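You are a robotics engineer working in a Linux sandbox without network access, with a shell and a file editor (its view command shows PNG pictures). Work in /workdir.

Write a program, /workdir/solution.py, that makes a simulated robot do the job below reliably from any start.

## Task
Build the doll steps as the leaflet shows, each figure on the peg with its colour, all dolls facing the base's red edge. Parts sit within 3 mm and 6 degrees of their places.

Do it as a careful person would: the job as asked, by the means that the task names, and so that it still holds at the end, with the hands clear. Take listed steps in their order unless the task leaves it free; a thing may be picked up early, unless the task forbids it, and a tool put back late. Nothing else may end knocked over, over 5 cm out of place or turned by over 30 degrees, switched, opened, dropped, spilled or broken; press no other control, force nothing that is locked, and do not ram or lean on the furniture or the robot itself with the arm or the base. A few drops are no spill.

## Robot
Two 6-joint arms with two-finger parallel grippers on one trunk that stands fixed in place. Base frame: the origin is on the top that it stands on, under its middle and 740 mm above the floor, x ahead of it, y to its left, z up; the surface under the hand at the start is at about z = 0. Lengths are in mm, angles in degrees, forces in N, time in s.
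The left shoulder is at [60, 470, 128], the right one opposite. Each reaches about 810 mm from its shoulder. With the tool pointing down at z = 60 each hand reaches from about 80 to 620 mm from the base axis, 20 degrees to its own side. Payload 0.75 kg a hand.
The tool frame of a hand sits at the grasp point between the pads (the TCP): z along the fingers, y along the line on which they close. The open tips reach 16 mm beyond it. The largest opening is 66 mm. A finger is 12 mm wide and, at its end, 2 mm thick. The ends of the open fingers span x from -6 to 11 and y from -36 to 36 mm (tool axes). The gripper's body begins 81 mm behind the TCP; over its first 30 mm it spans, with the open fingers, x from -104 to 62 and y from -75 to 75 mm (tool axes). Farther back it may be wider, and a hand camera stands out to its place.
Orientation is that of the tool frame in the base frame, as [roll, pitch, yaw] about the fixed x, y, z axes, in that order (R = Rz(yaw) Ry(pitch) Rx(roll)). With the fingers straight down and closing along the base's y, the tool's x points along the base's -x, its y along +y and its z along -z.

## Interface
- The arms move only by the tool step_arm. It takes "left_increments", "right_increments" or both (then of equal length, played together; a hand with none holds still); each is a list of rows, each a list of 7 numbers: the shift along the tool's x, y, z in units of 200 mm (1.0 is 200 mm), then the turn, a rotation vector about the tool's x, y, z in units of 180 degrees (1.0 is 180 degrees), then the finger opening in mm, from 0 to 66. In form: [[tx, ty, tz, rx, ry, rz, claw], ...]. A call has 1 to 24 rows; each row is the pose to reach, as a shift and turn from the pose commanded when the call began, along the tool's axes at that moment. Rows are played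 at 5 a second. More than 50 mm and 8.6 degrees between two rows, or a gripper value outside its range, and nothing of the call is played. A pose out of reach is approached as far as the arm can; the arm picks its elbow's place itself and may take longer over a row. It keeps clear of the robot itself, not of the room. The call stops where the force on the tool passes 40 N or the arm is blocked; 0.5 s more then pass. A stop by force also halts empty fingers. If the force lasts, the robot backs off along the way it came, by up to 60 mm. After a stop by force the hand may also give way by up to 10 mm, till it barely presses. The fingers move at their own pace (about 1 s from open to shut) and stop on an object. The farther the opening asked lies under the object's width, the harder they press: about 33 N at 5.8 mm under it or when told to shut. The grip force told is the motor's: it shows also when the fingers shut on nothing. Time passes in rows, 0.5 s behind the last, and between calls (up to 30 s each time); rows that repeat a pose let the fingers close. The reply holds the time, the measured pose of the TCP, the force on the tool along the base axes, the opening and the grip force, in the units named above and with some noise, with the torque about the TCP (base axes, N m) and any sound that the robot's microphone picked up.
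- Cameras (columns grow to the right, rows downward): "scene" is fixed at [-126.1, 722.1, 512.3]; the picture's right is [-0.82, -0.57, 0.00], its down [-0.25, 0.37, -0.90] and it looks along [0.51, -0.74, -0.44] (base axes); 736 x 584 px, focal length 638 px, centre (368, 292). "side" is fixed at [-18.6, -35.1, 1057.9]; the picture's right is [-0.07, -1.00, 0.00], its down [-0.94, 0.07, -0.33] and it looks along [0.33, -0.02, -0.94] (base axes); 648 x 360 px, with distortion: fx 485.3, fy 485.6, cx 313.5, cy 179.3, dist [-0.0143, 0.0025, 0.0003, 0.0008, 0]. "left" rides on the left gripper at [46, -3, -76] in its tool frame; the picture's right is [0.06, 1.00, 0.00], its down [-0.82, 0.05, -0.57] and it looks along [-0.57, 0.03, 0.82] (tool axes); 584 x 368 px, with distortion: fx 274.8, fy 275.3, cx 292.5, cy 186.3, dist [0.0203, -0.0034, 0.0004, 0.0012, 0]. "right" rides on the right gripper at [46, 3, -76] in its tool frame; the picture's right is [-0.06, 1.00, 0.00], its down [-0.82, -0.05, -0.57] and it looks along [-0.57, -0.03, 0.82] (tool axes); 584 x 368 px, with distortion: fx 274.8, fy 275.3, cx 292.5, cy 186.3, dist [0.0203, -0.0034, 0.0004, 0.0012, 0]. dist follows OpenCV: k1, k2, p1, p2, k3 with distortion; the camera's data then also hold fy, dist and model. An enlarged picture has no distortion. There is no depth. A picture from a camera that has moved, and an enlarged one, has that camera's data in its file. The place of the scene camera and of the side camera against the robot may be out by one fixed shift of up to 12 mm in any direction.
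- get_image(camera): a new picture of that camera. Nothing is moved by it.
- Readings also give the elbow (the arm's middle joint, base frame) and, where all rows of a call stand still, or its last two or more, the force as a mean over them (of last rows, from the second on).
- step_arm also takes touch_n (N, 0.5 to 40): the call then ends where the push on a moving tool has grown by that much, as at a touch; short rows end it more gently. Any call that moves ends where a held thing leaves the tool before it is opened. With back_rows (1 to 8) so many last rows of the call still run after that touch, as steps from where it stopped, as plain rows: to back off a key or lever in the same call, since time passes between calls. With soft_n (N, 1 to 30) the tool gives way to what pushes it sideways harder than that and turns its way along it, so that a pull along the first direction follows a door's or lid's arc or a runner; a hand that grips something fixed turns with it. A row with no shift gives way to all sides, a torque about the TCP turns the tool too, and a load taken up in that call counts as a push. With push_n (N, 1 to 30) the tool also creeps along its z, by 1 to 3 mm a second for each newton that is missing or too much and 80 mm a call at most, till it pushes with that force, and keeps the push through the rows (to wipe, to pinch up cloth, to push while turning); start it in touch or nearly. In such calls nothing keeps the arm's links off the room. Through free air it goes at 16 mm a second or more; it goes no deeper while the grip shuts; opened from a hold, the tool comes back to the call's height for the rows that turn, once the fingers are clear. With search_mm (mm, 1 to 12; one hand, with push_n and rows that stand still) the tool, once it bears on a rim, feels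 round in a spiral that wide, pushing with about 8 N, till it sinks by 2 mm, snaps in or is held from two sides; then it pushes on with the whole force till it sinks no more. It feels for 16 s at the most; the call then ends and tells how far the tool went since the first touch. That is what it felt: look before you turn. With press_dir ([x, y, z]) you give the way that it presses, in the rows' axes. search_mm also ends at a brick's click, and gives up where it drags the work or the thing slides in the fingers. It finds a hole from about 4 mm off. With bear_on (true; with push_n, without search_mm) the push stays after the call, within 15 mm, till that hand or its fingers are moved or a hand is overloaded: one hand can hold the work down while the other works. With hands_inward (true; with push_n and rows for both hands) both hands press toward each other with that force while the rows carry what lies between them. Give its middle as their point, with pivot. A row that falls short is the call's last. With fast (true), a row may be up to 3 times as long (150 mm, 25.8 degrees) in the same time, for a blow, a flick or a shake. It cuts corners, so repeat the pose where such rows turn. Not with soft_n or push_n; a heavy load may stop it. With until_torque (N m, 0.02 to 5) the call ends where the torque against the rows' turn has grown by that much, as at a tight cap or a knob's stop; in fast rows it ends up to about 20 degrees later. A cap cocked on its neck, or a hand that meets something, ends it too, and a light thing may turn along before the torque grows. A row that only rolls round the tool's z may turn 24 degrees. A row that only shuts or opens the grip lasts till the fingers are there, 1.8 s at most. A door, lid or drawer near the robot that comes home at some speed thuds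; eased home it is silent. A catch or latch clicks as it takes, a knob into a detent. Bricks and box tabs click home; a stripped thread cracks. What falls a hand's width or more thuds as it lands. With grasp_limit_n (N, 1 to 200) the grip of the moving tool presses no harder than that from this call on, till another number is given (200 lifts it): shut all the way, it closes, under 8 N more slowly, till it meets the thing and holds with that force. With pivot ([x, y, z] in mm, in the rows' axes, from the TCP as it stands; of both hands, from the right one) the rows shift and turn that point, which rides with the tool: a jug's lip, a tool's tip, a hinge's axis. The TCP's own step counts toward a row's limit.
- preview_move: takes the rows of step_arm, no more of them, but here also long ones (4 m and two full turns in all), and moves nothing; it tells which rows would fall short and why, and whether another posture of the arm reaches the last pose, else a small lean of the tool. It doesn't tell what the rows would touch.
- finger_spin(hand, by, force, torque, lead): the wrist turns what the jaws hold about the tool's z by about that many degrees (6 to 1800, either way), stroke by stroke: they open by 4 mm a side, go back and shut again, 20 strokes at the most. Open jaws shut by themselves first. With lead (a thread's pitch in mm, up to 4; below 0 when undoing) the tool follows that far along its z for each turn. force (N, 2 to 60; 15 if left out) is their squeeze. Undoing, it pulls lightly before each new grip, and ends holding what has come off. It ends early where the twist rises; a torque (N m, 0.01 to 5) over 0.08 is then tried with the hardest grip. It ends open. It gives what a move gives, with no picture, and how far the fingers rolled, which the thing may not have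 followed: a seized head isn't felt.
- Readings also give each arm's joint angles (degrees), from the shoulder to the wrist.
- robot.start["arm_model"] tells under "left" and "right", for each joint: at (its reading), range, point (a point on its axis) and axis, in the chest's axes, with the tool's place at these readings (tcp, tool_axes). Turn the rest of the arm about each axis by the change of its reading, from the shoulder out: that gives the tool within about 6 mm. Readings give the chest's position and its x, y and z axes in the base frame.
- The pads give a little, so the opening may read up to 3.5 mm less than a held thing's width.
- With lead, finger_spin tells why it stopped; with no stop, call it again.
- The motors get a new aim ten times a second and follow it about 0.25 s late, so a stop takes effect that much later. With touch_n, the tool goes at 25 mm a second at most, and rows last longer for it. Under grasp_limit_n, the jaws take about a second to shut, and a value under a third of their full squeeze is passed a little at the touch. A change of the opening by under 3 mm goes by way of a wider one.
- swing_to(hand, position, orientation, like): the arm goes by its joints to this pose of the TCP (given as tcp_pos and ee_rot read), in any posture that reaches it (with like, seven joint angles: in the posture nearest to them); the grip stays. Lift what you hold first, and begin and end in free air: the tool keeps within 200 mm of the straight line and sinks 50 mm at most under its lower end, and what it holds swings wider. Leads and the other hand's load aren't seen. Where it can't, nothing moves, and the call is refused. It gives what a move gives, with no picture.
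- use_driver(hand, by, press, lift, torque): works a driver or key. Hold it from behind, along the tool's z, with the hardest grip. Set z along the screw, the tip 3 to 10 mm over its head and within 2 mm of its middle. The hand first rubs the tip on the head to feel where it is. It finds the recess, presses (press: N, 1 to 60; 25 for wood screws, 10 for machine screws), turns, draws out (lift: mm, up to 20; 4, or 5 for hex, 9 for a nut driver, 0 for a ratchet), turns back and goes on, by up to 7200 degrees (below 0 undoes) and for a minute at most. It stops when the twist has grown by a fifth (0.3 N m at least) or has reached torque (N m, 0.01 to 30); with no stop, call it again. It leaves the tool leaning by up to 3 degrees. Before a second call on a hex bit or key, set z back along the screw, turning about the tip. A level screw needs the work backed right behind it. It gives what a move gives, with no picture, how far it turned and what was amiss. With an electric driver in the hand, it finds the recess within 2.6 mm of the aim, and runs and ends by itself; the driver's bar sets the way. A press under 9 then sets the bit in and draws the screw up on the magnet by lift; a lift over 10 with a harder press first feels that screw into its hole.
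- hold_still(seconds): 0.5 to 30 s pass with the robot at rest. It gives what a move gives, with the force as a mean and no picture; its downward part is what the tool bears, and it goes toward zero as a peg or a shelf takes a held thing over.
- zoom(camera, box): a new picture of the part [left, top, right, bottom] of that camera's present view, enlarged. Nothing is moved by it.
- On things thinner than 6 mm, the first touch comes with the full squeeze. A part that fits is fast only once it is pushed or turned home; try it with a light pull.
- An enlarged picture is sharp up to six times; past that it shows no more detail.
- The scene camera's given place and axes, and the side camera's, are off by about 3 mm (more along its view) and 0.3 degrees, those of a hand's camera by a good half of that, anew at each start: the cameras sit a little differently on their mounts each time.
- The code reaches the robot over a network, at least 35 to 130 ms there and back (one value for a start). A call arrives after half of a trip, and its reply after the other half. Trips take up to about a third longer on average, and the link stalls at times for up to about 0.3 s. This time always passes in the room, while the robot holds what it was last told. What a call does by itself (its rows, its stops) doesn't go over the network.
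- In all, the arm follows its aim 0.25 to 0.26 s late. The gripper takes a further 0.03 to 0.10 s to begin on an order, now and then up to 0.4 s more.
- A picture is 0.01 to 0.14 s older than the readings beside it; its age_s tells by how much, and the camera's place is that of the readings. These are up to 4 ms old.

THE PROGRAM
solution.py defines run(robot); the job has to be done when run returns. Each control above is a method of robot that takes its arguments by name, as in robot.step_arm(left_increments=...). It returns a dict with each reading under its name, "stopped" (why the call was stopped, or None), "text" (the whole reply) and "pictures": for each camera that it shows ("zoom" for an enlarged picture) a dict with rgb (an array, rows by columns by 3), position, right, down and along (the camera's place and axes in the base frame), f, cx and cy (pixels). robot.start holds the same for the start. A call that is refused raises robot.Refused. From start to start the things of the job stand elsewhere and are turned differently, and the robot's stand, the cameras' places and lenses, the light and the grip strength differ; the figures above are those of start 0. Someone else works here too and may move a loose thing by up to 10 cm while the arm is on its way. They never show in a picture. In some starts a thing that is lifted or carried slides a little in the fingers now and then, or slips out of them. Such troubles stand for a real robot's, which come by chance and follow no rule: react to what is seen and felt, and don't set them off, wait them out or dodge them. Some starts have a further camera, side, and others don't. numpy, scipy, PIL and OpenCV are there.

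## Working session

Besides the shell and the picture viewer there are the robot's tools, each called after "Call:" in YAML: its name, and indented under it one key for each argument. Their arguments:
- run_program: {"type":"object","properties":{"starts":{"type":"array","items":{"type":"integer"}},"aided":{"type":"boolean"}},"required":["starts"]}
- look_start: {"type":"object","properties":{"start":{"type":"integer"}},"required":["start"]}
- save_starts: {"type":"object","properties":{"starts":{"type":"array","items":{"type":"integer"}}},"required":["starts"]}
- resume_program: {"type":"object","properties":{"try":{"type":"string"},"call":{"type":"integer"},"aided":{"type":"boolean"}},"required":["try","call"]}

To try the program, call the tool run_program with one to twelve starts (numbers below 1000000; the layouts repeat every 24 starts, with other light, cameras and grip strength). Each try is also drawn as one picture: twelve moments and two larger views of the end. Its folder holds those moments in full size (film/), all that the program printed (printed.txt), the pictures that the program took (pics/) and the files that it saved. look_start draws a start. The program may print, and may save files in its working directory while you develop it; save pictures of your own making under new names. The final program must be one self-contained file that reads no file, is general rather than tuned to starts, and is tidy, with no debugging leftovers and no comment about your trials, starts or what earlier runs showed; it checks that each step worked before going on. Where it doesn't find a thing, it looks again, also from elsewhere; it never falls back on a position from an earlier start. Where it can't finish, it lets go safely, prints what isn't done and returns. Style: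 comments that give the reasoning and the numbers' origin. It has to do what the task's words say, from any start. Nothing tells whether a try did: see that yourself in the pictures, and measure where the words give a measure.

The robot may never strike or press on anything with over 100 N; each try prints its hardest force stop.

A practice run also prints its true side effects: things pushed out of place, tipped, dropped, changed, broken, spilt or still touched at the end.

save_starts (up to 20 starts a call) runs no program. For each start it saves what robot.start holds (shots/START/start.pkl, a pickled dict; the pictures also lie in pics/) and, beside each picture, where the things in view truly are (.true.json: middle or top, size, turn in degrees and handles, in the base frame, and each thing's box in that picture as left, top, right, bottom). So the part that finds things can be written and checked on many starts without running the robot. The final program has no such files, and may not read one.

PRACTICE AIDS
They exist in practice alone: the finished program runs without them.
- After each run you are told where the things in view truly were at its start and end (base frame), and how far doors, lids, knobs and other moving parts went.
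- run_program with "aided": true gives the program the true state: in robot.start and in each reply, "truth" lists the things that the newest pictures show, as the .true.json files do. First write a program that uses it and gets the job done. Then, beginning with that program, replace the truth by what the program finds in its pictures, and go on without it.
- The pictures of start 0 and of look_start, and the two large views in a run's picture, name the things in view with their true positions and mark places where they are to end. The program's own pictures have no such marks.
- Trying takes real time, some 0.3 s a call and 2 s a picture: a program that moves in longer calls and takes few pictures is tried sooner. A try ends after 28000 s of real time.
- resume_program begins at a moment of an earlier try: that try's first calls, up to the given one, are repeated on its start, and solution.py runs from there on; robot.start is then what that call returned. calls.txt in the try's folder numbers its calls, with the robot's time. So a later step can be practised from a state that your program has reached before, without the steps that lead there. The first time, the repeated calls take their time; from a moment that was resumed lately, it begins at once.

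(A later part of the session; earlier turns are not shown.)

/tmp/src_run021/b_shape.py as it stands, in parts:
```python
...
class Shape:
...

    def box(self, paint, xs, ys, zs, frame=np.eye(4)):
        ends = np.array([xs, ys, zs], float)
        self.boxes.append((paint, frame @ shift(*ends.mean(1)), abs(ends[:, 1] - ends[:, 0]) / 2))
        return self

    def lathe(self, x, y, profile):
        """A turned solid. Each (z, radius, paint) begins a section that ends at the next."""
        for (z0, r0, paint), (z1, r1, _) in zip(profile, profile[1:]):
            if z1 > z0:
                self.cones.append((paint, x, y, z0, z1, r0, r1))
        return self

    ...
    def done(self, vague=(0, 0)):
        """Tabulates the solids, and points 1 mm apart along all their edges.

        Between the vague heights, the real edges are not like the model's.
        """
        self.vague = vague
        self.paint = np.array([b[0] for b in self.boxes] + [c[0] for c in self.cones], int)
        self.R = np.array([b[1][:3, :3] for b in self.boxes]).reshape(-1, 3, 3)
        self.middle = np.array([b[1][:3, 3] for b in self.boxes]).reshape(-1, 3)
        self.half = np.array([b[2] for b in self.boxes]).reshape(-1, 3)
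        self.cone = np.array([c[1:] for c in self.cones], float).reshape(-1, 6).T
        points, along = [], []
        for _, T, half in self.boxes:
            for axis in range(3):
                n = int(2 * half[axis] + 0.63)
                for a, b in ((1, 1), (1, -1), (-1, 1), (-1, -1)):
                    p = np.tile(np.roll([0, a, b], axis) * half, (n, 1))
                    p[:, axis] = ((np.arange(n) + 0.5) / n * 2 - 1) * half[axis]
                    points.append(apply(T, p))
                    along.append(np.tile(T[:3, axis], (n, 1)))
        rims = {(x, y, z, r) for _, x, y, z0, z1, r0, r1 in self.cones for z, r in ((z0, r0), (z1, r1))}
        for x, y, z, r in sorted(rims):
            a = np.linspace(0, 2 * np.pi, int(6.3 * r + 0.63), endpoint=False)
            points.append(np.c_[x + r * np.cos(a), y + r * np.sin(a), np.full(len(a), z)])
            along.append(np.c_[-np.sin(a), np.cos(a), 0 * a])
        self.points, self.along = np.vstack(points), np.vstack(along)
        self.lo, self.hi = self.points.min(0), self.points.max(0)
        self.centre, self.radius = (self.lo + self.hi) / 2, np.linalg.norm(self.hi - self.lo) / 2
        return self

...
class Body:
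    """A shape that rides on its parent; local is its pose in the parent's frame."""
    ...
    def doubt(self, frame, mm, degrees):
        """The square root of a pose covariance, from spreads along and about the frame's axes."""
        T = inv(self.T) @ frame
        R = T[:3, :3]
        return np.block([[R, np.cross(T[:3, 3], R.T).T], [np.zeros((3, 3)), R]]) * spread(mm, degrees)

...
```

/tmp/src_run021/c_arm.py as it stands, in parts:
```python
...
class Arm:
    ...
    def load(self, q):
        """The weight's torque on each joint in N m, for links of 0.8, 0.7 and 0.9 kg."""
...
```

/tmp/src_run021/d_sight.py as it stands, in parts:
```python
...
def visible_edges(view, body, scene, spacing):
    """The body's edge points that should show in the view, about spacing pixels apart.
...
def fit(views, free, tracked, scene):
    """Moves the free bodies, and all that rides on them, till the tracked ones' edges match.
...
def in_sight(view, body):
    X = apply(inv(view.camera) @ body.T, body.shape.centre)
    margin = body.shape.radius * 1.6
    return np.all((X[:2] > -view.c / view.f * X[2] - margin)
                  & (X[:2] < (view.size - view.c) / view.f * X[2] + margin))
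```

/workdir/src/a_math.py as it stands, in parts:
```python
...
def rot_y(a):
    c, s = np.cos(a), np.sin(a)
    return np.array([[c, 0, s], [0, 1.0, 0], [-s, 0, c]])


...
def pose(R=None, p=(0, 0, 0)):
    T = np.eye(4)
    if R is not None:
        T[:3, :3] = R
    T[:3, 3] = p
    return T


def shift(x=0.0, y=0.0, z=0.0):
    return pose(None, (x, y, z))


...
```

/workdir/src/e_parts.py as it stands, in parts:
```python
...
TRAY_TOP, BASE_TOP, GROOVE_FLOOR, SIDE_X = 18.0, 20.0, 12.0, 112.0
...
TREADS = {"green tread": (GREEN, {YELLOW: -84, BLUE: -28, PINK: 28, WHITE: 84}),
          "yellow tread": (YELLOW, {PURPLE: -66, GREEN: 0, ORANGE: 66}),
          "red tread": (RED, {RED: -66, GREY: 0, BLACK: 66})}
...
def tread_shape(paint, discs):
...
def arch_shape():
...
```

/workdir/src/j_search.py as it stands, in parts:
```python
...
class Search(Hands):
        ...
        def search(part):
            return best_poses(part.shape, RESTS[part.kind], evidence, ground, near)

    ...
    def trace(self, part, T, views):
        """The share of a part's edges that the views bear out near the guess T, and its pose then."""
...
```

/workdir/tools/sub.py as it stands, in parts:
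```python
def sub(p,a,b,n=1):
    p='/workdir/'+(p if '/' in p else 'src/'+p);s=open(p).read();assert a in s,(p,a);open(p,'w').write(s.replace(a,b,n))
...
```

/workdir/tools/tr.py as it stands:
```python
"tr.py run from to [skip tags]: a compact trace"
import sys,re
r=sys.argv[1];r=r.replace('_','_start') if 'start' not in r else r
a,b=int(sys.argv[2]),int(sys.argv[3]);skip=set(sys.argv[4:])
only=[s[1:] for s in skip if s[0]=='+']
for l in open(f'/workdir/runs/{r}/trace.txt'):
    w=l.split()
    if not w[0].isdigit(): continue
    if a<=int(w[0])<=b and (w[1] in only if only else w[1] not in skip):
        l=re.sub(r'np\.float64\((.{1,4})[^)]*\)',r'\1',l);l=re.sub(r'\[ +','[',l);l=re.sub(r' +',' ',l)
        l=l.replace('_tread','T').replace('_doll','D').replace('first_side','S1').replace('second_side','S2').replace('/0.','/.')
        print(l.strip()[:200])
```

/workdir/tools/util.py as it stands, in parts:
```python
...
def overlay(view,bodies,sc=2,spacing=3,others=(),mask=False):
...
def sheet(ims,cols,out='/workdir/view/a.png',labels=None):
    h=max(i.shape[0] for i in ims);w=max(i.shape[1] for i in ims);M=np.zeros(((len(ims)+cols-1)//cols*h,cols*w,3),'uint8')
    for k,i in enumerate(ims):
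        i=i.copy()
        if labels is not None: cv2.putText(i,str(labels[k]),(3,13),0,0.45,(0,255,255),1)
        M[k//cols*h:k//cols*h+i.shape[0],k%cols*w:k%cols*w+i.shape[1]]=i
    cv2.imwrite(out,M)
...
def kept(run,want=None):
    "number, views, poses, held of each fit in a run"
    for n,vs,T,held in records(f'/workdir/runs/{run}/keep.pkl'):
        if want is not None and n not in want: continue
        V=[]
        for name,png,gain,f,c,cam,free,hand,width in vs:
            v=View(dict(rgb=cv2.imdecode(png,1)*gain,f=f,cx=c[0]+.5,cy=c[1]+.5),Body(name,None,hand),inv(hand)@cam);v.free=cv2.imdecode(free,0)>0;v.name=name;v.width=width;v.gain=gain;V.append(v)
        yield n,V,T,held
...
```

```bash
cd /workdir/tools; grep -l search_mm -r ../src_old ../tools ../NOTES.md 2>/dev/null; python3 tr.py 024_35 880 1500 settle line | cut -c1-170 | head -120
```

```text
882 fit #101 l 0.79 tray:202/.95 S2:36/.86 yellowT:12/.08 redT:66/.27 arch:90/.98 base:18/.83
882 at grasp [0.19 -0.34 -0.74 0.16 0.11 0.28]
886 width 7.00
891 fit #102 l 0.91 tray:153/.95 arch:47/1.00
896 face right 75 [62, 170, 1.0]
901 fit #103 lr 0.85 tray:190/.96 S1:7/.57 S2:16/.88 greenT:62/.95 yellowT:114/.61 redT:701/.91 arch:201/.67
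901 err arch [-4.72 -1.5 30.93 -0.41 1.68 0.18]
906 fit #104 lr 0.86 tray:215/.97 S1:7/.71 S2:18/.94 greenT:69/.91 yellowT:124/.59 redT:710/.92 arch:224/.72
906 err arch [-2.46 2.78 13.93 1.4 -1.35 0.94]
914 fit #105 lr 0.85 tray:214/.96 S1:7/.71 S2:17/.88 greenT:71/.92 yellowT:122/.65 redT:696/.90 arch:235/.72
914 err arch [-0.24 -0.19 13.19 -0.32 -0.5 0.07]
917 entered [1.28 -0.48 4.82 0.04 0.11 0.2 ] [-1. 1.5 1.4]
924 fit #106 lr 0.84 tray:212/.96 S1:8/.50 S2:16/.81 greenT:85/.96 yellowT:143/.73 redT:674/.92 arch:260/.62
924 err arch [0.45 -0.9 3.52 -0.87 -1.69 0.58]
924 BLOCKED
934 fit #107 lr 0.86 tray:203/.96 S1:7/.71 S2:14/.93 greenT:68/.94 yellowT:126/.70 redT:704/.91 arch:218/.74
934 err arch [-0.06 1.1 19.3 0.28 -0.24 -0.18]
945 fit #108 lr 0.86 tray:210/.94 S1:7/.86 S2:16/.88 greenT:70/.93 yellowT:135/.65 redT:694/.92 arch:224/.75
945 err arch [-0.1 0.54 15.09 0.15 -0.9 -0.22]
958 fit #109 lr 0.87 tray:215/.96 S1:7/.86 S2:15/.93 greenT:65/.92 yellowT:135/.73 redT:692/.92 arch:226/.73
958 err arch [-0.5 -0.26 12.89 -0.04 -1.02 0.08]
962 entered [0.58 -0.44 3.89 0.42 -0.11 0.03] [-2. 1.1 3.1]
969 fit #110 lr 0.83 tray:209/.95 S1:7/.57 S2:16/.69 greenT:83/.93 yellowT:152/.72 redT:664/.92 arch:258/.60
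969 err arch [0.51 0.34 3.73 0.23 -1.4 0.24]
969 BLOCKED
979 fit #111 lr 0.85 tray:207/.95 S1:7/.71 S2:14/1.00 greenT:66/.92 yellowT:137/.64 redT:691/.90 arch:222/.72
979 err arch [0.85 -0.82 18.07 -0.51 -0.31 0.21]
990 fit #112 lr 0.85 tray:209/.94 S1:7/.86 S2:13/.85 greenT:73/.88 yellowT:146/.70 redT:689/.92 arch:230/.71
990 err arch [-1.33 0.13 13.36 -0.25 -0.77 -0.06]
994 fit #113 lr 0.86 tray:208/.96 S1:7/.71 S2:14/.86 greenT:76/.91 yellowT:143/.73 redT:695/.92 arch:231/.68
994 err arch [-0.25 -0.11 12.59 -0.3 -0.71 0.06]
997 entered [0.7 -0.67 4.21 -0.03 0.09 0.14] [-1.2 2.2 -0.1]
1004 fit #114 lr 0.83 tray:209/.95 S1:7/.57 S2:9/.89 greenT:84/.93 yellowT:160/.78 redT:661/.91 arch:262/.56
1007 fit #115 lr 0.84 tray:209/.95 S1:7/.57 S2:9/.89 greenT:84/.93 yellowT:160/.78 redT:674/.90 arch:250/.63
1007 err arch [1.79 6.36 3.72 4.18 -0.88 -0.66]
1007 BLOCKED
1022 fit #116 lr 0.83 tray:219/.93 S1:7/.71 S2:13/.85 greenT:70/.86 yellowT:138/.69 redT:679/.92 arch:225/.55 base:17/1.00
1025 fit #117 lr 0.86 tray:218/.94 S1:8/.75 S2:16/.81 greenT:69/.86 yellowT:138/.70 redT:684/.92 arch:229/.72 base:17/1.00
1025 err arch [-2.14 -7.41 13.56 -5.06 -0.76 1.17]
1037 fit #118 lr 0.86 tray:200/.95 S1:8/.88 S2:17/.94 greenT:74/.91 yellowT:147/.69 redT:703/.93 arch:230/.72
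1037 err arch [1.03 1.2 14.36 0.35 -1.31 -0.23]
1043 fit #119 lr 0.86 tray:202/.95 S1:8/.88 S2:17/.88 greenT:76/.89 yellowT:149/.69 redT:698/.93 arch:234/.74
1043 err arch [-0.42 0.29 13.05 -0.41 -0.85 0.05]
1046 entered [1.19 0.08 4.16 0.05 -0.04 0.18] [-0.8 1.5 2.6]
1052 fit #120 lr 0.83 tray:207/.94 S1:8/.50 S2:14/.71 greenT:86/.92 yellowT:160/.76 redT:669/.92 arch:260/.56
1055 fit #121 lr 0.83 tray:207/.93 S1:8/.50 S2:14/.71 greenT:86/.91 yellowT:161/.75 redT:666/.92 arch:266/.60
1055 err arch [0.4 -0.67 2.8 0.15 -2.33 -0.51]
1055 BLOCKED
1063 TROUBLE arch the arch does not go in
1069 aside arch [480.35 337.62 29. ] -90.79 1.00
1074 face right 60 [50, 320, 0.75]
1078 SHORT right [-0.21 2.62 -0.18 0.54 0.71 -0.78] [63.9 48.55 37.74 -1.99 42.2 4.53] time: 535.0 | left_tcp_pos: [473.3, 338.4, 154.2] | left_ee_rot: [-176.6, 18.0, 91.
1081 fit #122 lr 0.59 tray:373/.73 redT:7/.00 arch:387/.48
1084 fit #123 lr 0.62 tray:370/.75 redT:6/.00 arch:390/.52
1084 err arch [-2.75 -2.01 22.34 -0.52 0.54 0.34]
1091 fit #124 lr 0.61 tray:337/.80 yellowT:7/.00 redT:14/.07 arch:413/.50
1094 fit #125 lr 0.61 tray:337/.80 yellowT:7/.00 redT:14/.07 arch:414/.51
1094 err arch [-1.2 -0.05 14.33 -0.07 0.27 -0.04]
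1102 fit #126 lr 0.61 tray:344/.80 yellowT:8/.00 redT:17/.06 arch:410/.51
1105 fit #127 lr 0.62 tray:343/.80 yellowT:7/.00 redT:16/.06 arch:409/.52
1105 err arch [-0.04 1.57 13.6 1.05 0.3 0.15]
1111 entered [-0.18 -0.11 4.45 -0. 0.49 -0.01] [-1.8 1. 1.6]
1118 fit #128 lr 0.64 tray:333/.86 yellowT:12/.00 redT:32/.00 arch:400/.54
1121 fit #129 lr 0.61 tray:336/.84 yellowT:11/.00 redT:32/.00 arch:405/.50
1121 err arch [-1.16 3.45 4.49 1.37 1.43 -0.09]
1121 BLOCKED
1136 fit #130 lr 0.62 tray:331/.83 redT:11/.00 arch:421/.49
1138 fit #131 lr 0.63 tray:331/.83 redT:11/.00 arch:418/.50
1138 err arch [0.69 -3.56 10.64 -1.59 -0.96 -0.16]
1156 fit #132 lr 0.64 tray:343/.83 redT:19/.00 arch:424/.54
1159 fit #133 lr 0.64 tray:342/.82 redT:19/.00 arch:427/.54
1159 err arch [0.29 0.58 11.23 1. -0.6 0. ]
1176 fit #134 lr 0.63 tray:339/.82 redT:15/.00 arch:414/.51
1178 fit #135 lr 0.63 tray:339/.82 redT:14/.00 arch:414/.50
1178 err arch [-0.26 1.49 14.29 1.63 -0.26 -0.34]
1192 entered [0.01 0.22 4.46 0.03 -0.01 -0.22] [0.2 0.2 1.4]
1197 fit #136 lr 0.62 tray:338/.84 yellowT:11/.00 redT:37/.00 arch:405/.53
1201 fit #137 lr 0.62 tray:337/.84 yellowT:11/.00 redT:37/.00 arch:408/.52
1201 err arch [-3.34 2.29 2.12 0.86 0.11 0.16]
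1201 BLOCKED
1215 fit #138 lr 0.62 tray:338/.79 redT:17/.00 arch:420/.52
1218 fit #139 lr 0.63 tray:338/.79 redT:17/.00 arch:407/.54
1218 err arch [1.62 -3.19 12.62 -1.36 0.49 -0.12]
1229 fit #140 lr 0.63 tray:338/.84 redT:18/.00 arch:422/.50
1233 fit #141 lr 0.62 tray:338/.83 redT:17/.00 arch:423/.50
1233 err arch [0.64 1.9 13.09 1.57 -0.14 -0.15]
1248 fit #142 lr 0.64 tray:341/.82 redT:17/.00 arch:421/.53
1250 fit #143 lr 0.64 tray:341/.83 redT:17/.00 arch:421/.53
1250 err arch [-0.75 1.94 13.63 1.08 -0.11 0.06]
1259 entered [0.15 0.32 3.69 0.04 0.06 0.06] [-0.2 -0.7 1.5]
1264 fit #144 lr 0.64 tray:335/.84 yellowT:8/.00 redT:33/.00 arch:427/.56
1267 fit #145 lr 0.64 tray:334/.83 yellowT:9/.00 redT:33/.00 arch:424/.56
1267 err arch [-3.4 3.61 2.97 1.55 1.21 0.55]
1267 BLOCKED
1285 fit #146 lr 0.64 tray:339/.82 redT:10/.00 arch:415/.53
1287 fit #147 lr 0.64 tray:339/.82 redT:10/.00 arch:414/.53
1287 err arch [2.23 -1.81 10.56 -0.65 -1.23 -0.14]
1300 fit #148 lr 0.64 tray:344/.83 redT:16/.00 arch:417/.53
1304 fit #149 lr 0.64 tray:344/.83 redT:16/.00 arch:418/.53
1304 err arch [0.88 1.25 11.43 0.97 -0.57 -0.01]
1321 fit #150 lr 0.64 tray:341/.82 redT:11/.00 arch:423/.52
1325 fit #151 lr 0.65 tray:342/.82 redT:11/.00 arch:416/.55
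1325 err arch [0.73 0.77 14.4 0.82 -0. -0.25]
1334 entered [-0.86 -0.36 4.58 0.35 0.29 -0.05] [0. 0.5 1.9]
1340 fit #152 lr 0.63 tray:333/.82 redT:28/.04 arch:423/.54
1343 fit #153 lr 0.64 tray:335/.81 redT:28/.04 arch:433/.55
1343 err arch [-3.79 2.93 3.34 1.96 1.74 0.33]
1343 BLOCKED
1363 face left -90 [45, 260, 0.5]
1366 fit #154 l 0.74 tray:223/.83 S2:25/.92 greenT:43/.77 yellowT:54/.78 redT:59/.95 base:60/.92 arch:64/.08
1366 fit #155 l 0.74 tray:222/.82 S2:25/.92 greenT:44/.75 yellowT:52/.79 redT:58/.95 base:60/.93 arch:60/.02
1367 fit #156 l 0.73 tray:221/.82 S2:25/.92 greenT:44/.75 yellowT:52/.75 redT:58/.95 base:61/.93 arch:60/.02
1368 face left -150 [0, 230, 0.83]
1374 fit #157 l 0.82 tray:246/.77 S1:32/.94 greenT:16/.75 yellowT:31/1.00 redT:20/1.00 base:54/1.00
1374 face left -30 [0, 230, 0.75]
1380 fit #158 l 0.73 tray:142/.77
1381 found arch [496.09 342.28 23.17] 0.61 0.76 [499.87 330.7 27.13] 112.47
1381 face left 0 [30, 260, 1.0]
1385 fit #159 l 0.85 tray:164/.89 arch:221/.86
1385 check arch [-31.89 250.02 -97.04 64.09 114.21 74.15] 0.00
```

```bash
cd /workdir/tools; cat show.py; python3 show.py 2 1.3 024_35:106,121; python3 tr.py 024_35 914 926 | cut -c1-200;  python3 tr.py 024_35 1044 1060 | cut -c1-200
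```

```text
"show.py cols scale run:n,n,n ..."
import sys;sys.path.insert(0,'/workdir/tools')
from util import *
ims=[];lab=[];sc=float(sys.argv[2])
for a in sys.argv[3:]:
    r,ns=a.split(':');r=r.replace('_','_start') if 'start' not in r else r
    for n in ns.split(','):
        I=cv2.imread(f'/workdir/runs/{r}/fits/{int(n):04d}.jpg')
        for k in range(0,len(I),372): ims.append(cv2.resize(I[k:k+372],None,fx=sc,fy=sc,interpolation=cv2.INTER_AREA));lab.append(r.replace('start','')+' #'+n)
sheet(ims,int(sys.argv[1]),labels=lab)
914 fit #105 lr 0.85 tray:214/.96 S1:7/.71 S2:17/.88 greenT:71/.92 yellowT:122/.65 redT:696/.90 arch:235/.72
914 err arch [-0.24 -0.19 13.19 -0.32 -0.5 0.07]
914 settle 0 [-0.25 -0.41 -0.11 -0.17] -0.30
917 entered [1.28 -0.48 4.82 0.04 0.11 0.2 ] [-1. 1.5 1.4]
921 line left [-0.64 1.21 4.47] [0.02 -0.53 -0.04 -0.02 0.14 -0.14] [2.6 -4.2 5. ]
924 fit #106 lr 0.84 tray:212/.96 S1:8/.50 S2:16/.81 greenT:85/.96 yellowT:143/.73 redT:674/.92 arch:260/.62
924 err arch [0.45 -0.9 3.52 -0.87 -1.69 0.58]
924 BLOCKED
1046 entered [1.19 0.08 4.16 0.05 -0.04 0.18] [-0.8 1.5 2.6]
1050 line left [0.23 0.43 4.76] [0.05 -0.56 0.02 -0. -0.28 -0.03] [3.2 -4.5 5.8]
1052 fit #120 lr 0.83 tray:207/.94 S1:8/.50 S2:14/.71 greenT:86/.92 yellowT:160/.76 redT:669/.92 arch:260/.56
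1055 fit #121 lr 0.83 tray:207/.93 S1:8/.50 S2:14/.71 greenT:86/.91 yellowT:161/.75 redT:666/.92 arch:266/.60
1055 err arch [0.4 -0.67 2.8 0.15 -2.33 -0.51]
1055 BLOCKED
```

View /workdir/view/a.png

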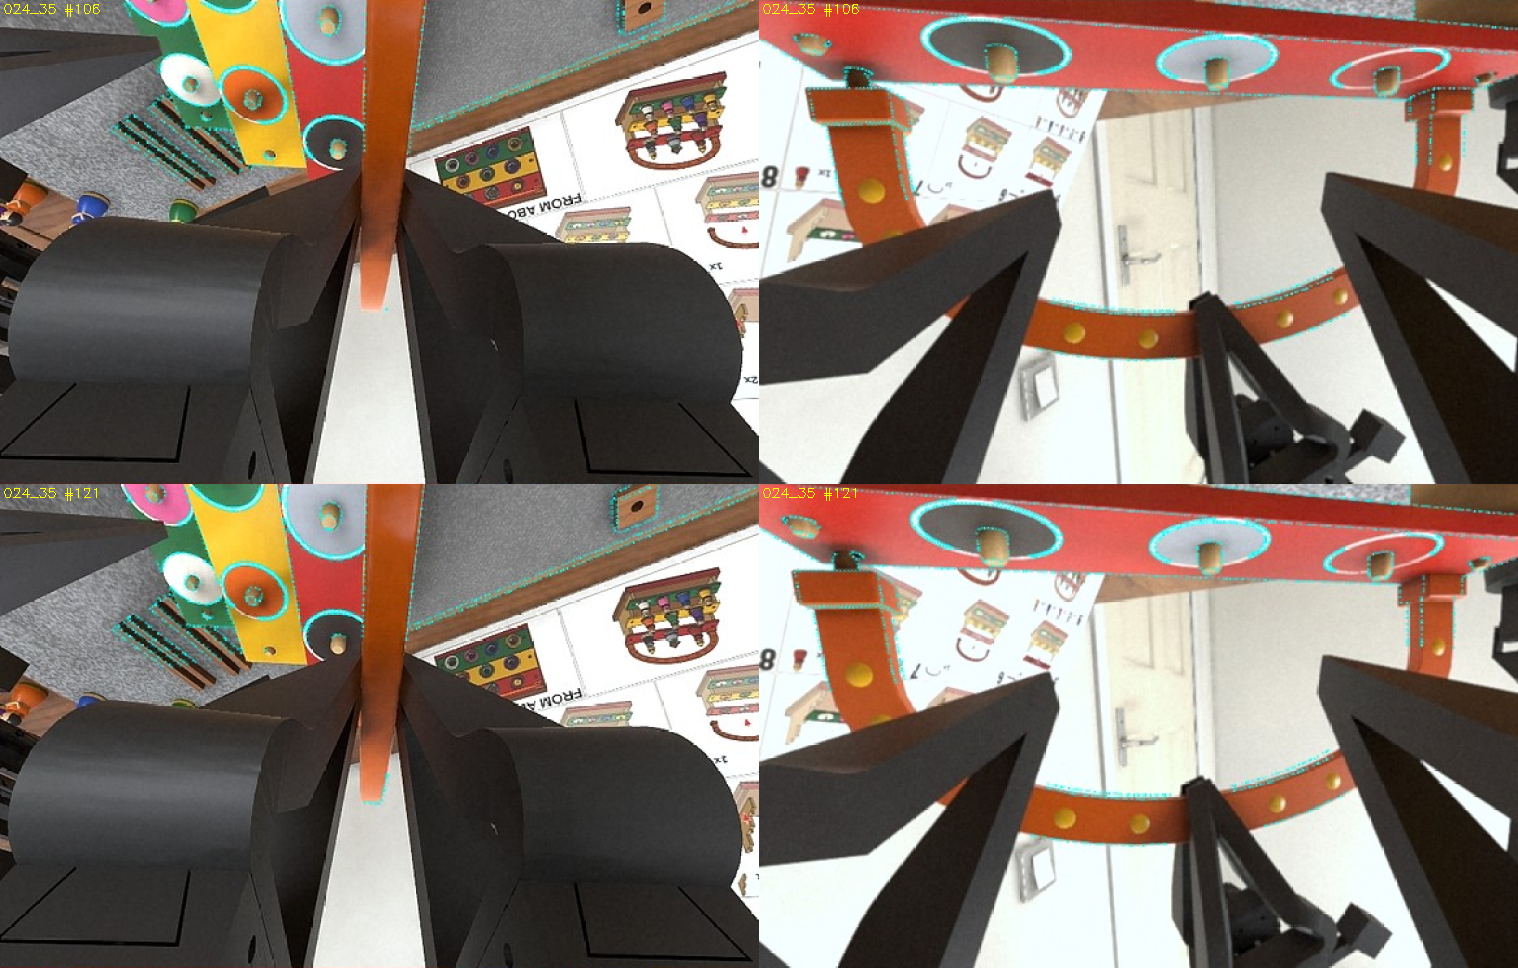

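```bash
cd /workdir/tools; cat ly1.py; grep -n "def overlay" -A22 util.py; python3 - <<'E'
from util import *
ims=[]
for n in (103,105,106,113,121):
    I=cv2.imread(f'/workdir/runs/024_start35/fits/{n:04d}.jpg')[372:]
    ims.append(cv2.resize(np.hstack([I[:200,0:150],I[:200,434:584]]),None,fx=2.5,fy=2.5,interpolation=cv2.INTER_CUBIC))
sheet(ims[:4],2)
E
```

```text
from dry2 import *
def world(run,n,start):
    (_,V,T,held),=kept(run,{n})
    j=Dry(Rb(start));j.tray.local=T['tray'];j.things=[j.tray]
    for p in [j.base,*j.racked,*j.figures.values()]:
        if p.name in T: p.put(T[p.name],j.tray);j.things.append(p)
    l=Body('leaflet',leaflet_shape(),np.eye(4),j.tray);l.put(T['leaflet'],j.tray);j.things.append(l);j.leaflet=l
    return j
if __name__=='__main__':
  for n in (71,73,77):
    j=world('018_start10',n,10);d=j.figures[ORANGE]
    print(d.T[:3,3],d.T[:3,2],'leaflet',apply(j.leaflet.T,[(215,0,0),(215,0,100)]))
    spin = np.arctan2(-d.T[2, 0], d.T[2, 1]) + np.pi
    for h,w in((6,30),(9,30),(14,28),(31,21),(50,19)):
        res=[]
        for aside,tilt,roll,short,extra in product((0,-15,15,-30,30),(52,44,62,90,115,130,140),(0,np.pi),(6,9,12),(20,13,8)):
            T=d.T@flat(0,0,0,spin+aside*DEG)@down((0,0,h),90,tilt)@flat(0,0,-short,roll)
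            for a in j.arms:
                if T[2,2]<-.5: res.append((round(j.fits(a,d,T,w+extra),1),a.name,aside,tilt,round(roll),short,extra))
        res.sort(reverse=True);print(h,[tuple(map(lambda x:x if isinstance(x,str) else float(x),r)) for r in res[:3]])
5:def overlay(view,bodies,sc=2,spacing=3,others=(),mask=False):
6-    I=bgr(view)
7-    if mask: I[~view.free]=I[~view.free]//2+np.uint8([60,0,60])
8-    I=cv2.resize(I,None,fx=sc,fy=sc,interpolation=cv2.INTER_CUBIC)
9-    for b in bodies:
10-        if not in_sight(view,b): continue
11-        px=visible_edges(view,b,list(bodies)+list(others),spacing)[1]
12-        for u in px: cv2.circle(I,tuple(np.rint(((u+.5)*sc-.5)*4).astype(int)),int(1.5*sc),(255,255,0),-1,cv2.LINE_AA,2)
13-    return I
14-def sheet(ims,cols,out='/workdir/view/a.png',labels=None):
15-    h=max(i.shape[0] for i in ims);w=max(i.shape[1] for i in ims);M=np.zeros(((len(ims)+cols-1)//cols*h,cols*w,3),'uint8')
16-    for k,i in enumerate(ims):
17-        i=i.copy()
18-        if labels is not None: cv2.putText(i,str(labels[k]),(3,13),0,0.45,(0,255,255),1)
19-        M[k//cols*h:k//cols*h+i.shape[0],k%cols*w:k%cols*w+i.shape[1]]=i
20-    cv2.imwrite(out,M)
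21-def truth_of(n):
22-    T={}
23-    for f in glob.glob(f'/workdir/shots/{n%24}/pics/*.true.json'):
24-        for t in json.load(open(f))['things']: T[t['name'],tuple(t['centre'])]=t
25-    return list(T.values())
26-def startno(): return int(os.getcwd().split('start')[-1].split('_')[0])
27-PN=dict(red=RED,green=GREEN,yellow=YELLOW,orange=ORANGE,white=WHITE,pink=PINK,blue=BLUE,purple=PURPLE,black=BLACK)
```

View /workdir/view/a.png

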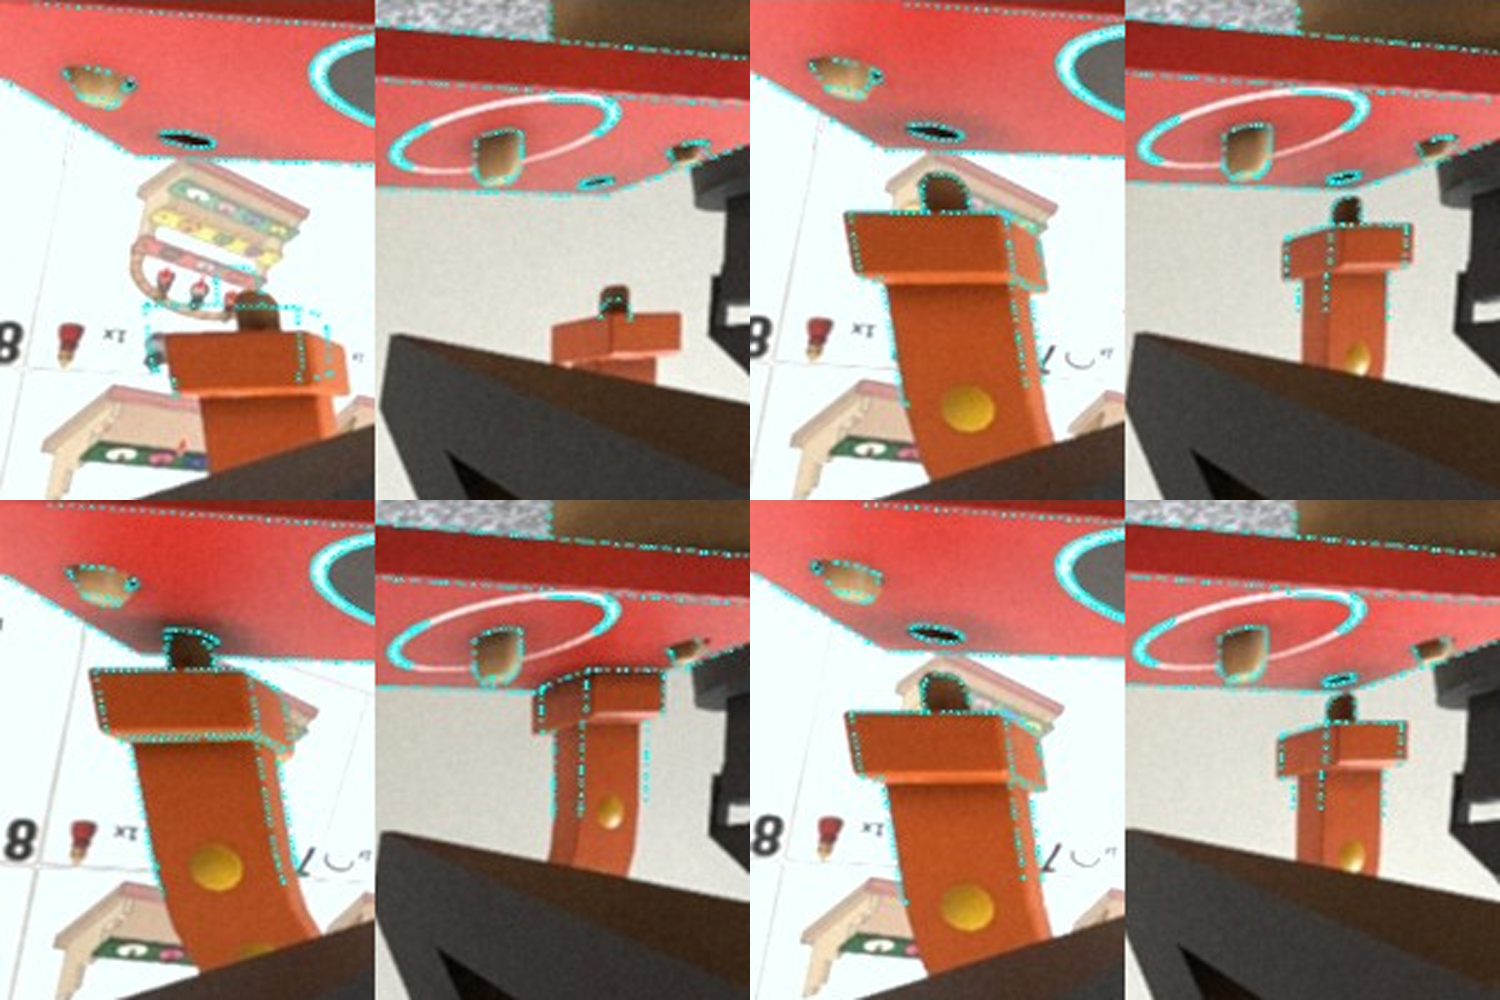

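```bash
cd /workdir/tools; grep -n "def kept" -A22 util.py; python3 - <<'E'
from util import *
ims=[]
for n in (124,137):
    I=cv2.imread(f'/workdir/runs/024_start35/fits/{n:04d}.jpg')[372:]
    ims.append(cv2.resize(I,None,fx=2.2,fy=2.2,interpolation=cv2.INTER_CUBIC))
sheet(ims[:4],1)
E
```

```text
50:def kept(run,want=None):
51-    "number, views, poses, held of each fit in a run"
52-    for n,vs,T,held in records(f'/workdir/runs/{run}/keep.pkl'):
53-        if want is not None and n not in want: continue
54-        V=[]
55-        for name,png,gain,f,c,cam,free,hand,width in vs:
56-            v=View(dict(rgb=cv2.imdecode(png,1)*gain,f=f,cx=c[0]+.5,cy=c[1]+.5),Body(name,None,hand),inv(hand)@cam);v.free=cv2.imdecode(free,0)>0;v.name=name;v.width=width;v.gain=gain;V.append(v)
57-        yield n,V,T,held
58-def shape_of(k):
59-    return (pot_shape() if 'pot' in k else doll_shape(PN[k.split()[0]]) if 'doll' in k else tread_shape(*TREADS[k]) if 'tread' in k else globals()[k.rstrip('12').split()[-1]+'_shape']())
```

View /workdir/view/a.png

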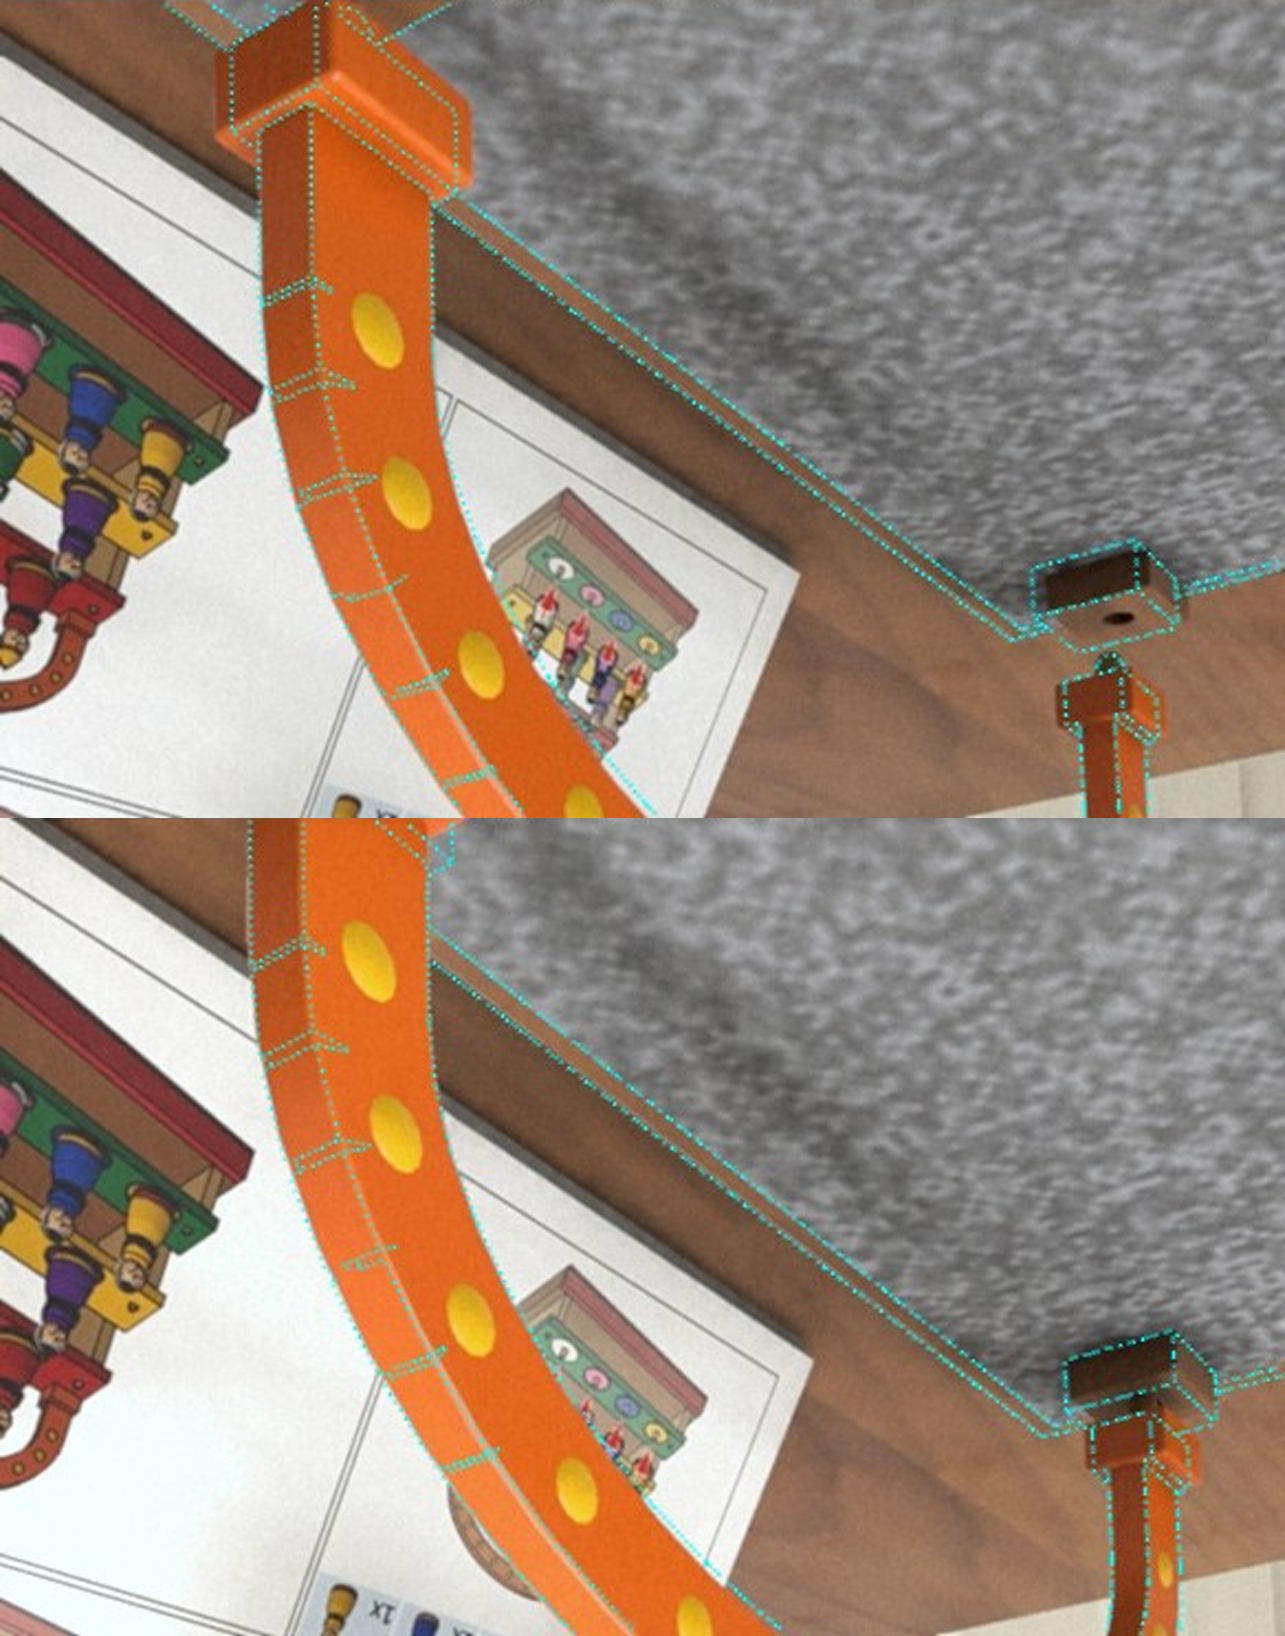

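```bash
cd /workdir/tools; python3 - <<'E'
from sub import *
sub('b_shape.py','''    def box(self, paint, xs, ys, zs, frame=np.eye(4)):
        ends = np.array([xs, ys, zs], float)
        self.boxes.append((paint, frame @ shift(*ends.mean(1)), abs(ends[:, 1] - ends[:, 0]) / 2))''','''    def box(self, paint, xs, ys, zs, frame=np.eye(4), axes=(0, 1, 2)):
        """Only its edges along the given axes are real; the others are seams within a larger solid."""
        ends = np.array([xs, ys, zs], float)
        self.boxes.append((paint, frame @ shift(*ends.mean(1)), abs(ends[:, 1] - ends[:, 0]) / 2, axes))''')
sub('b_shape.py','''        for _, T, half in self.boxes:
            for axis in range(3):''','''        for _, T, half, axes in self.boxes:
            for axis in axes:''')
E
cat > am.py <<'E'
"fit the arch's dimensions on recorded views"
import os;os.environ["OMP_NUM_THREADS"]="1"
from util import *
import multiprocessing as mp
def model(p):
    fx,fy,fz,w,t,z0,h,pl,pr,tip,ex=p
    s=Shape()
    for x in(-SIDE_X,SIDE_X):
        s.box(ORANGE,(x-fx,x+fx),(-fy,fy),(0,fz))
        s.lathe(x,0,[(-pl,tip,BROWN),(-pl+2,pr,BROWN),(0,pr,BROWN)])
    line=[np.array([(SIDE_X+ex)*np.cos(a),0,z0+h*np.sin(a)]) for a in np.linspace(0,np.pi,25)]
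    line=[np.array([SIDE_X+ex,0,fz]),*line,np.array([-SIDE_X-ex,0,fz])]
    for a,b in zip(line,line[1:]):
        half=np.linalg.norm(b-a)/2+0.3
        s.box(ORANGE,(-w,w),(-t,t),(-half,half),pose(rot_y(np.arctan2(*(b-a)[::2])),(a+b)/2),(2,))
    return s.done()
if not os.path.exists('/tmp/archviews.pkl'):
    D=[]
    for r in sorted(glob.glob('/workdir/runs/02[134]_*')):
        r=r.split('/')[-1];ns=[]
        for l in open(f'/workdir/runs/{r}/trace.txt'):
            m=re.search(r'fit #(\d+) (\w+) .* arch:(\d+)/([\d.]+)',l)
            if m and int(m[3])>150 and float(m[4])>.5: ns.append((int(m[1]),m[2]))
        two=[n for n,k in ns if len(k)==2];one=[n for n,k in ns if len(k)==1]
        want=set(two[1:2]+two[-3:-2]+one[:1])
        for n,V,T,held in kept(r,want):
            for v in V:
                b=Body('arch',arch_shape(),T['arch'])
                if in_sight(v,b) and len(visible_edges(v,b,[b],6)[0])>100: D.append((r,n,v,{k:T[k] for k in T if k in('arch','red tread')}))
    pickle.dump(D,open('/tmp/archviews.pkl','wb'))
D=pickle.load(open('/tmp/archviews.pkl','rb'));RT=tread_shape(*TREADS['red tread'])
def ev(a):
    p,idx=a;s=model(p);o=[]
    for i in idx:
        r,n,v,T=D[i];b=Body('arch',s,T['arch']);t=Body('t',RT,T['red tread'])
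        res=fit([v],{b:b.doubt(b.T@shift(0,0,50),1.5,.8)},[b],[b,t]);o.append((res.score,res.support[b],res.seen[b]))
    return o
if __name__=='__main__':
    print(len(D));P=mp.Pool(2);idx=list(range(len(D)))
    def E(p):
        o=np.array(sum(P.map(ev,[(p,idx[::2]),(p,idx[1::2])]),[]));return np.mean(o[:,0]/o[:,2]),o[:,1].mean()
    p=np.array([10.5,6.5,10,9,4,29.5,64,7,3,2,0.]);names='fx fy fz w t z0 h pl pr tip ex'.split();best=E(p);print(best,flush=True)
    for step in(.6,.4,.2):
        for k in (0,1,2,3,4,5,6,10,7,8):
            d=np.eye(11)[k]*step
            if k==5: d[6]=-step;d*=2
            for sg in(1,-1):
                moved=False
                while True:
                    e=E(p+sg*d)
                    if e[0]>best[0]: best=e;p=p+sg*d;moved=True
                    else: break
                if moved: break
        print(step,dict(zip(names,p.round(2).tolist())),best,flush=True)
E
grep -n "^import\|^from" util.py; sed -i 's/^import multiprocessing as mp/import multiprocessing as mp,re/' am.py; time timeout 570 python3 am.py
```

```text
1:import sys,pickle,json,glob,time,os;sys.path[:0]=['/workdir/src','/workdir/tools']
2:from f_find import *
57
(np.float64(1.172737053593703), np.float64(0.7912316893558766))
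0.6 {'fx': 11.1, 'fy': 6.5, 'fz': 10.0, 'w': 8.4, 't': 4.0, 'z0': 30.7, 'h': 62.8, 'pl': 7.0, 'pr': 3.0, 'tip': 2.0, 'ex': 0.0} (np.float64(1.2646409773154095), np.float64(0.8131849321142113))
0.4 {'fx': 11.1, 'fy': 6.5, 'fz': 10.0, 'w': 8.4, 't': 4.0, 'z0': 30.7, 'h': 62.4, 'pl': 7.4, 'pr': 3.0, 'tip': 2.0, 'ex': 0.0} (np.float64(1.2674506073514824), np.float64(0.8164379119582819))
0.2 {'fx': 10.9, 'fy': 6.5, 'fz': 10.0, 'w': 8.6, 't': 4.0, 'z0': 29.9, 'h': 63.2, 'pl': 7.2, 'pr': 3.2, 'tip': 2.0, 'ex': -0.2} (np.float64(1.2793722501778433), np.float64(0.8299339522161541))
real	0m53.754s
user	1m24.093s
sys	0m2.356s
```

```bash
cd /workdir/tools; cat > am2.py <<'E'
from am import *
p=np.array([11,6.5,10,8.5,4,30,63,7,3,2,0.])
P=mp.Pool(2);idx=list(range(len(D)))
def E(p):
    o=np.array(sum(P.map(ev,[(p,idx[::2]),(p,idx[1::2])]),[]));return round(np.mean(o[:,0]/o[:,2]),3)
names='fx fy fz w t z0 h pl pr tip ex'.split()
for k in (0,1,2,3,4,5,6,10):
    d=np.eye(11)[k]
    if k==5: d[6]=-1;d*=3
    print(names[k],[E(p+s*d) for s in(-1,-.5,-.25,0,.25,.5,1)],flush=True)
s=model(p);ims=[]
for run,ns in(('024_start35',{105,124}),):
  for n,V,T,held in kept(run,ns):
    v=V[1];b=Body('arch',s,T['arch'])
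    for k in(2,.5): fit([v],{b:b.doubt(b.T@shift(0,0,50),k,k/2)},[b],[b])
    ims.append(overlay(v,[b],2,4))
sheet(ims,1)
E
python3 am2.py
```

```text
fx [np.float64(1.271), np.float64(1.271), np.float64(1.274), np.float64(1.272), np.float64(1.258), np.float64(1.256), np.float64(1.248)]
fy [np.float64(1.252), np.float64(1.266), np.float64(1.268), np.float64(1.272), np.float64(1.273), np.float64(1.275), np.float64(1.275)]
fz [np.float64(1.278), np.float64(1.28), np.float64(1.278), np.float64(1.272), np.float64(1.269), np.float64(1.262), np.float64(1.254)]
w [np.float64(1.037), np.float64(1.16), np.float64(1.234), np.float64(1.272), np.float64(1.247), np.float64(1.168), np.float64(1.058)]
t [np.float64(1.107), np.float64(1.17), np.float64(1.225), np.float64(1.272), np.float64(1.229), np.float64(1.145), np.float64(1.051)]
z0 [np.float64(1.241), np.float64(1.262), np.float64(1.269), np.float64(1.272), np.float64(1.269), np.float64(1.271), np.float64(1.253)]
h [np.float64(1.252), np.float64(1.27), np.float64(1.268), np.float64(1.272), np.float64(1.279), np.float64(1.274), np.float64(1.268)]
ex [np.float64(1.256), np.float64(1.271), np.float64(1.276), np.float64(1.272), np.float64(1.266), np.float64(1.252), np.float64(1.229)]
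```

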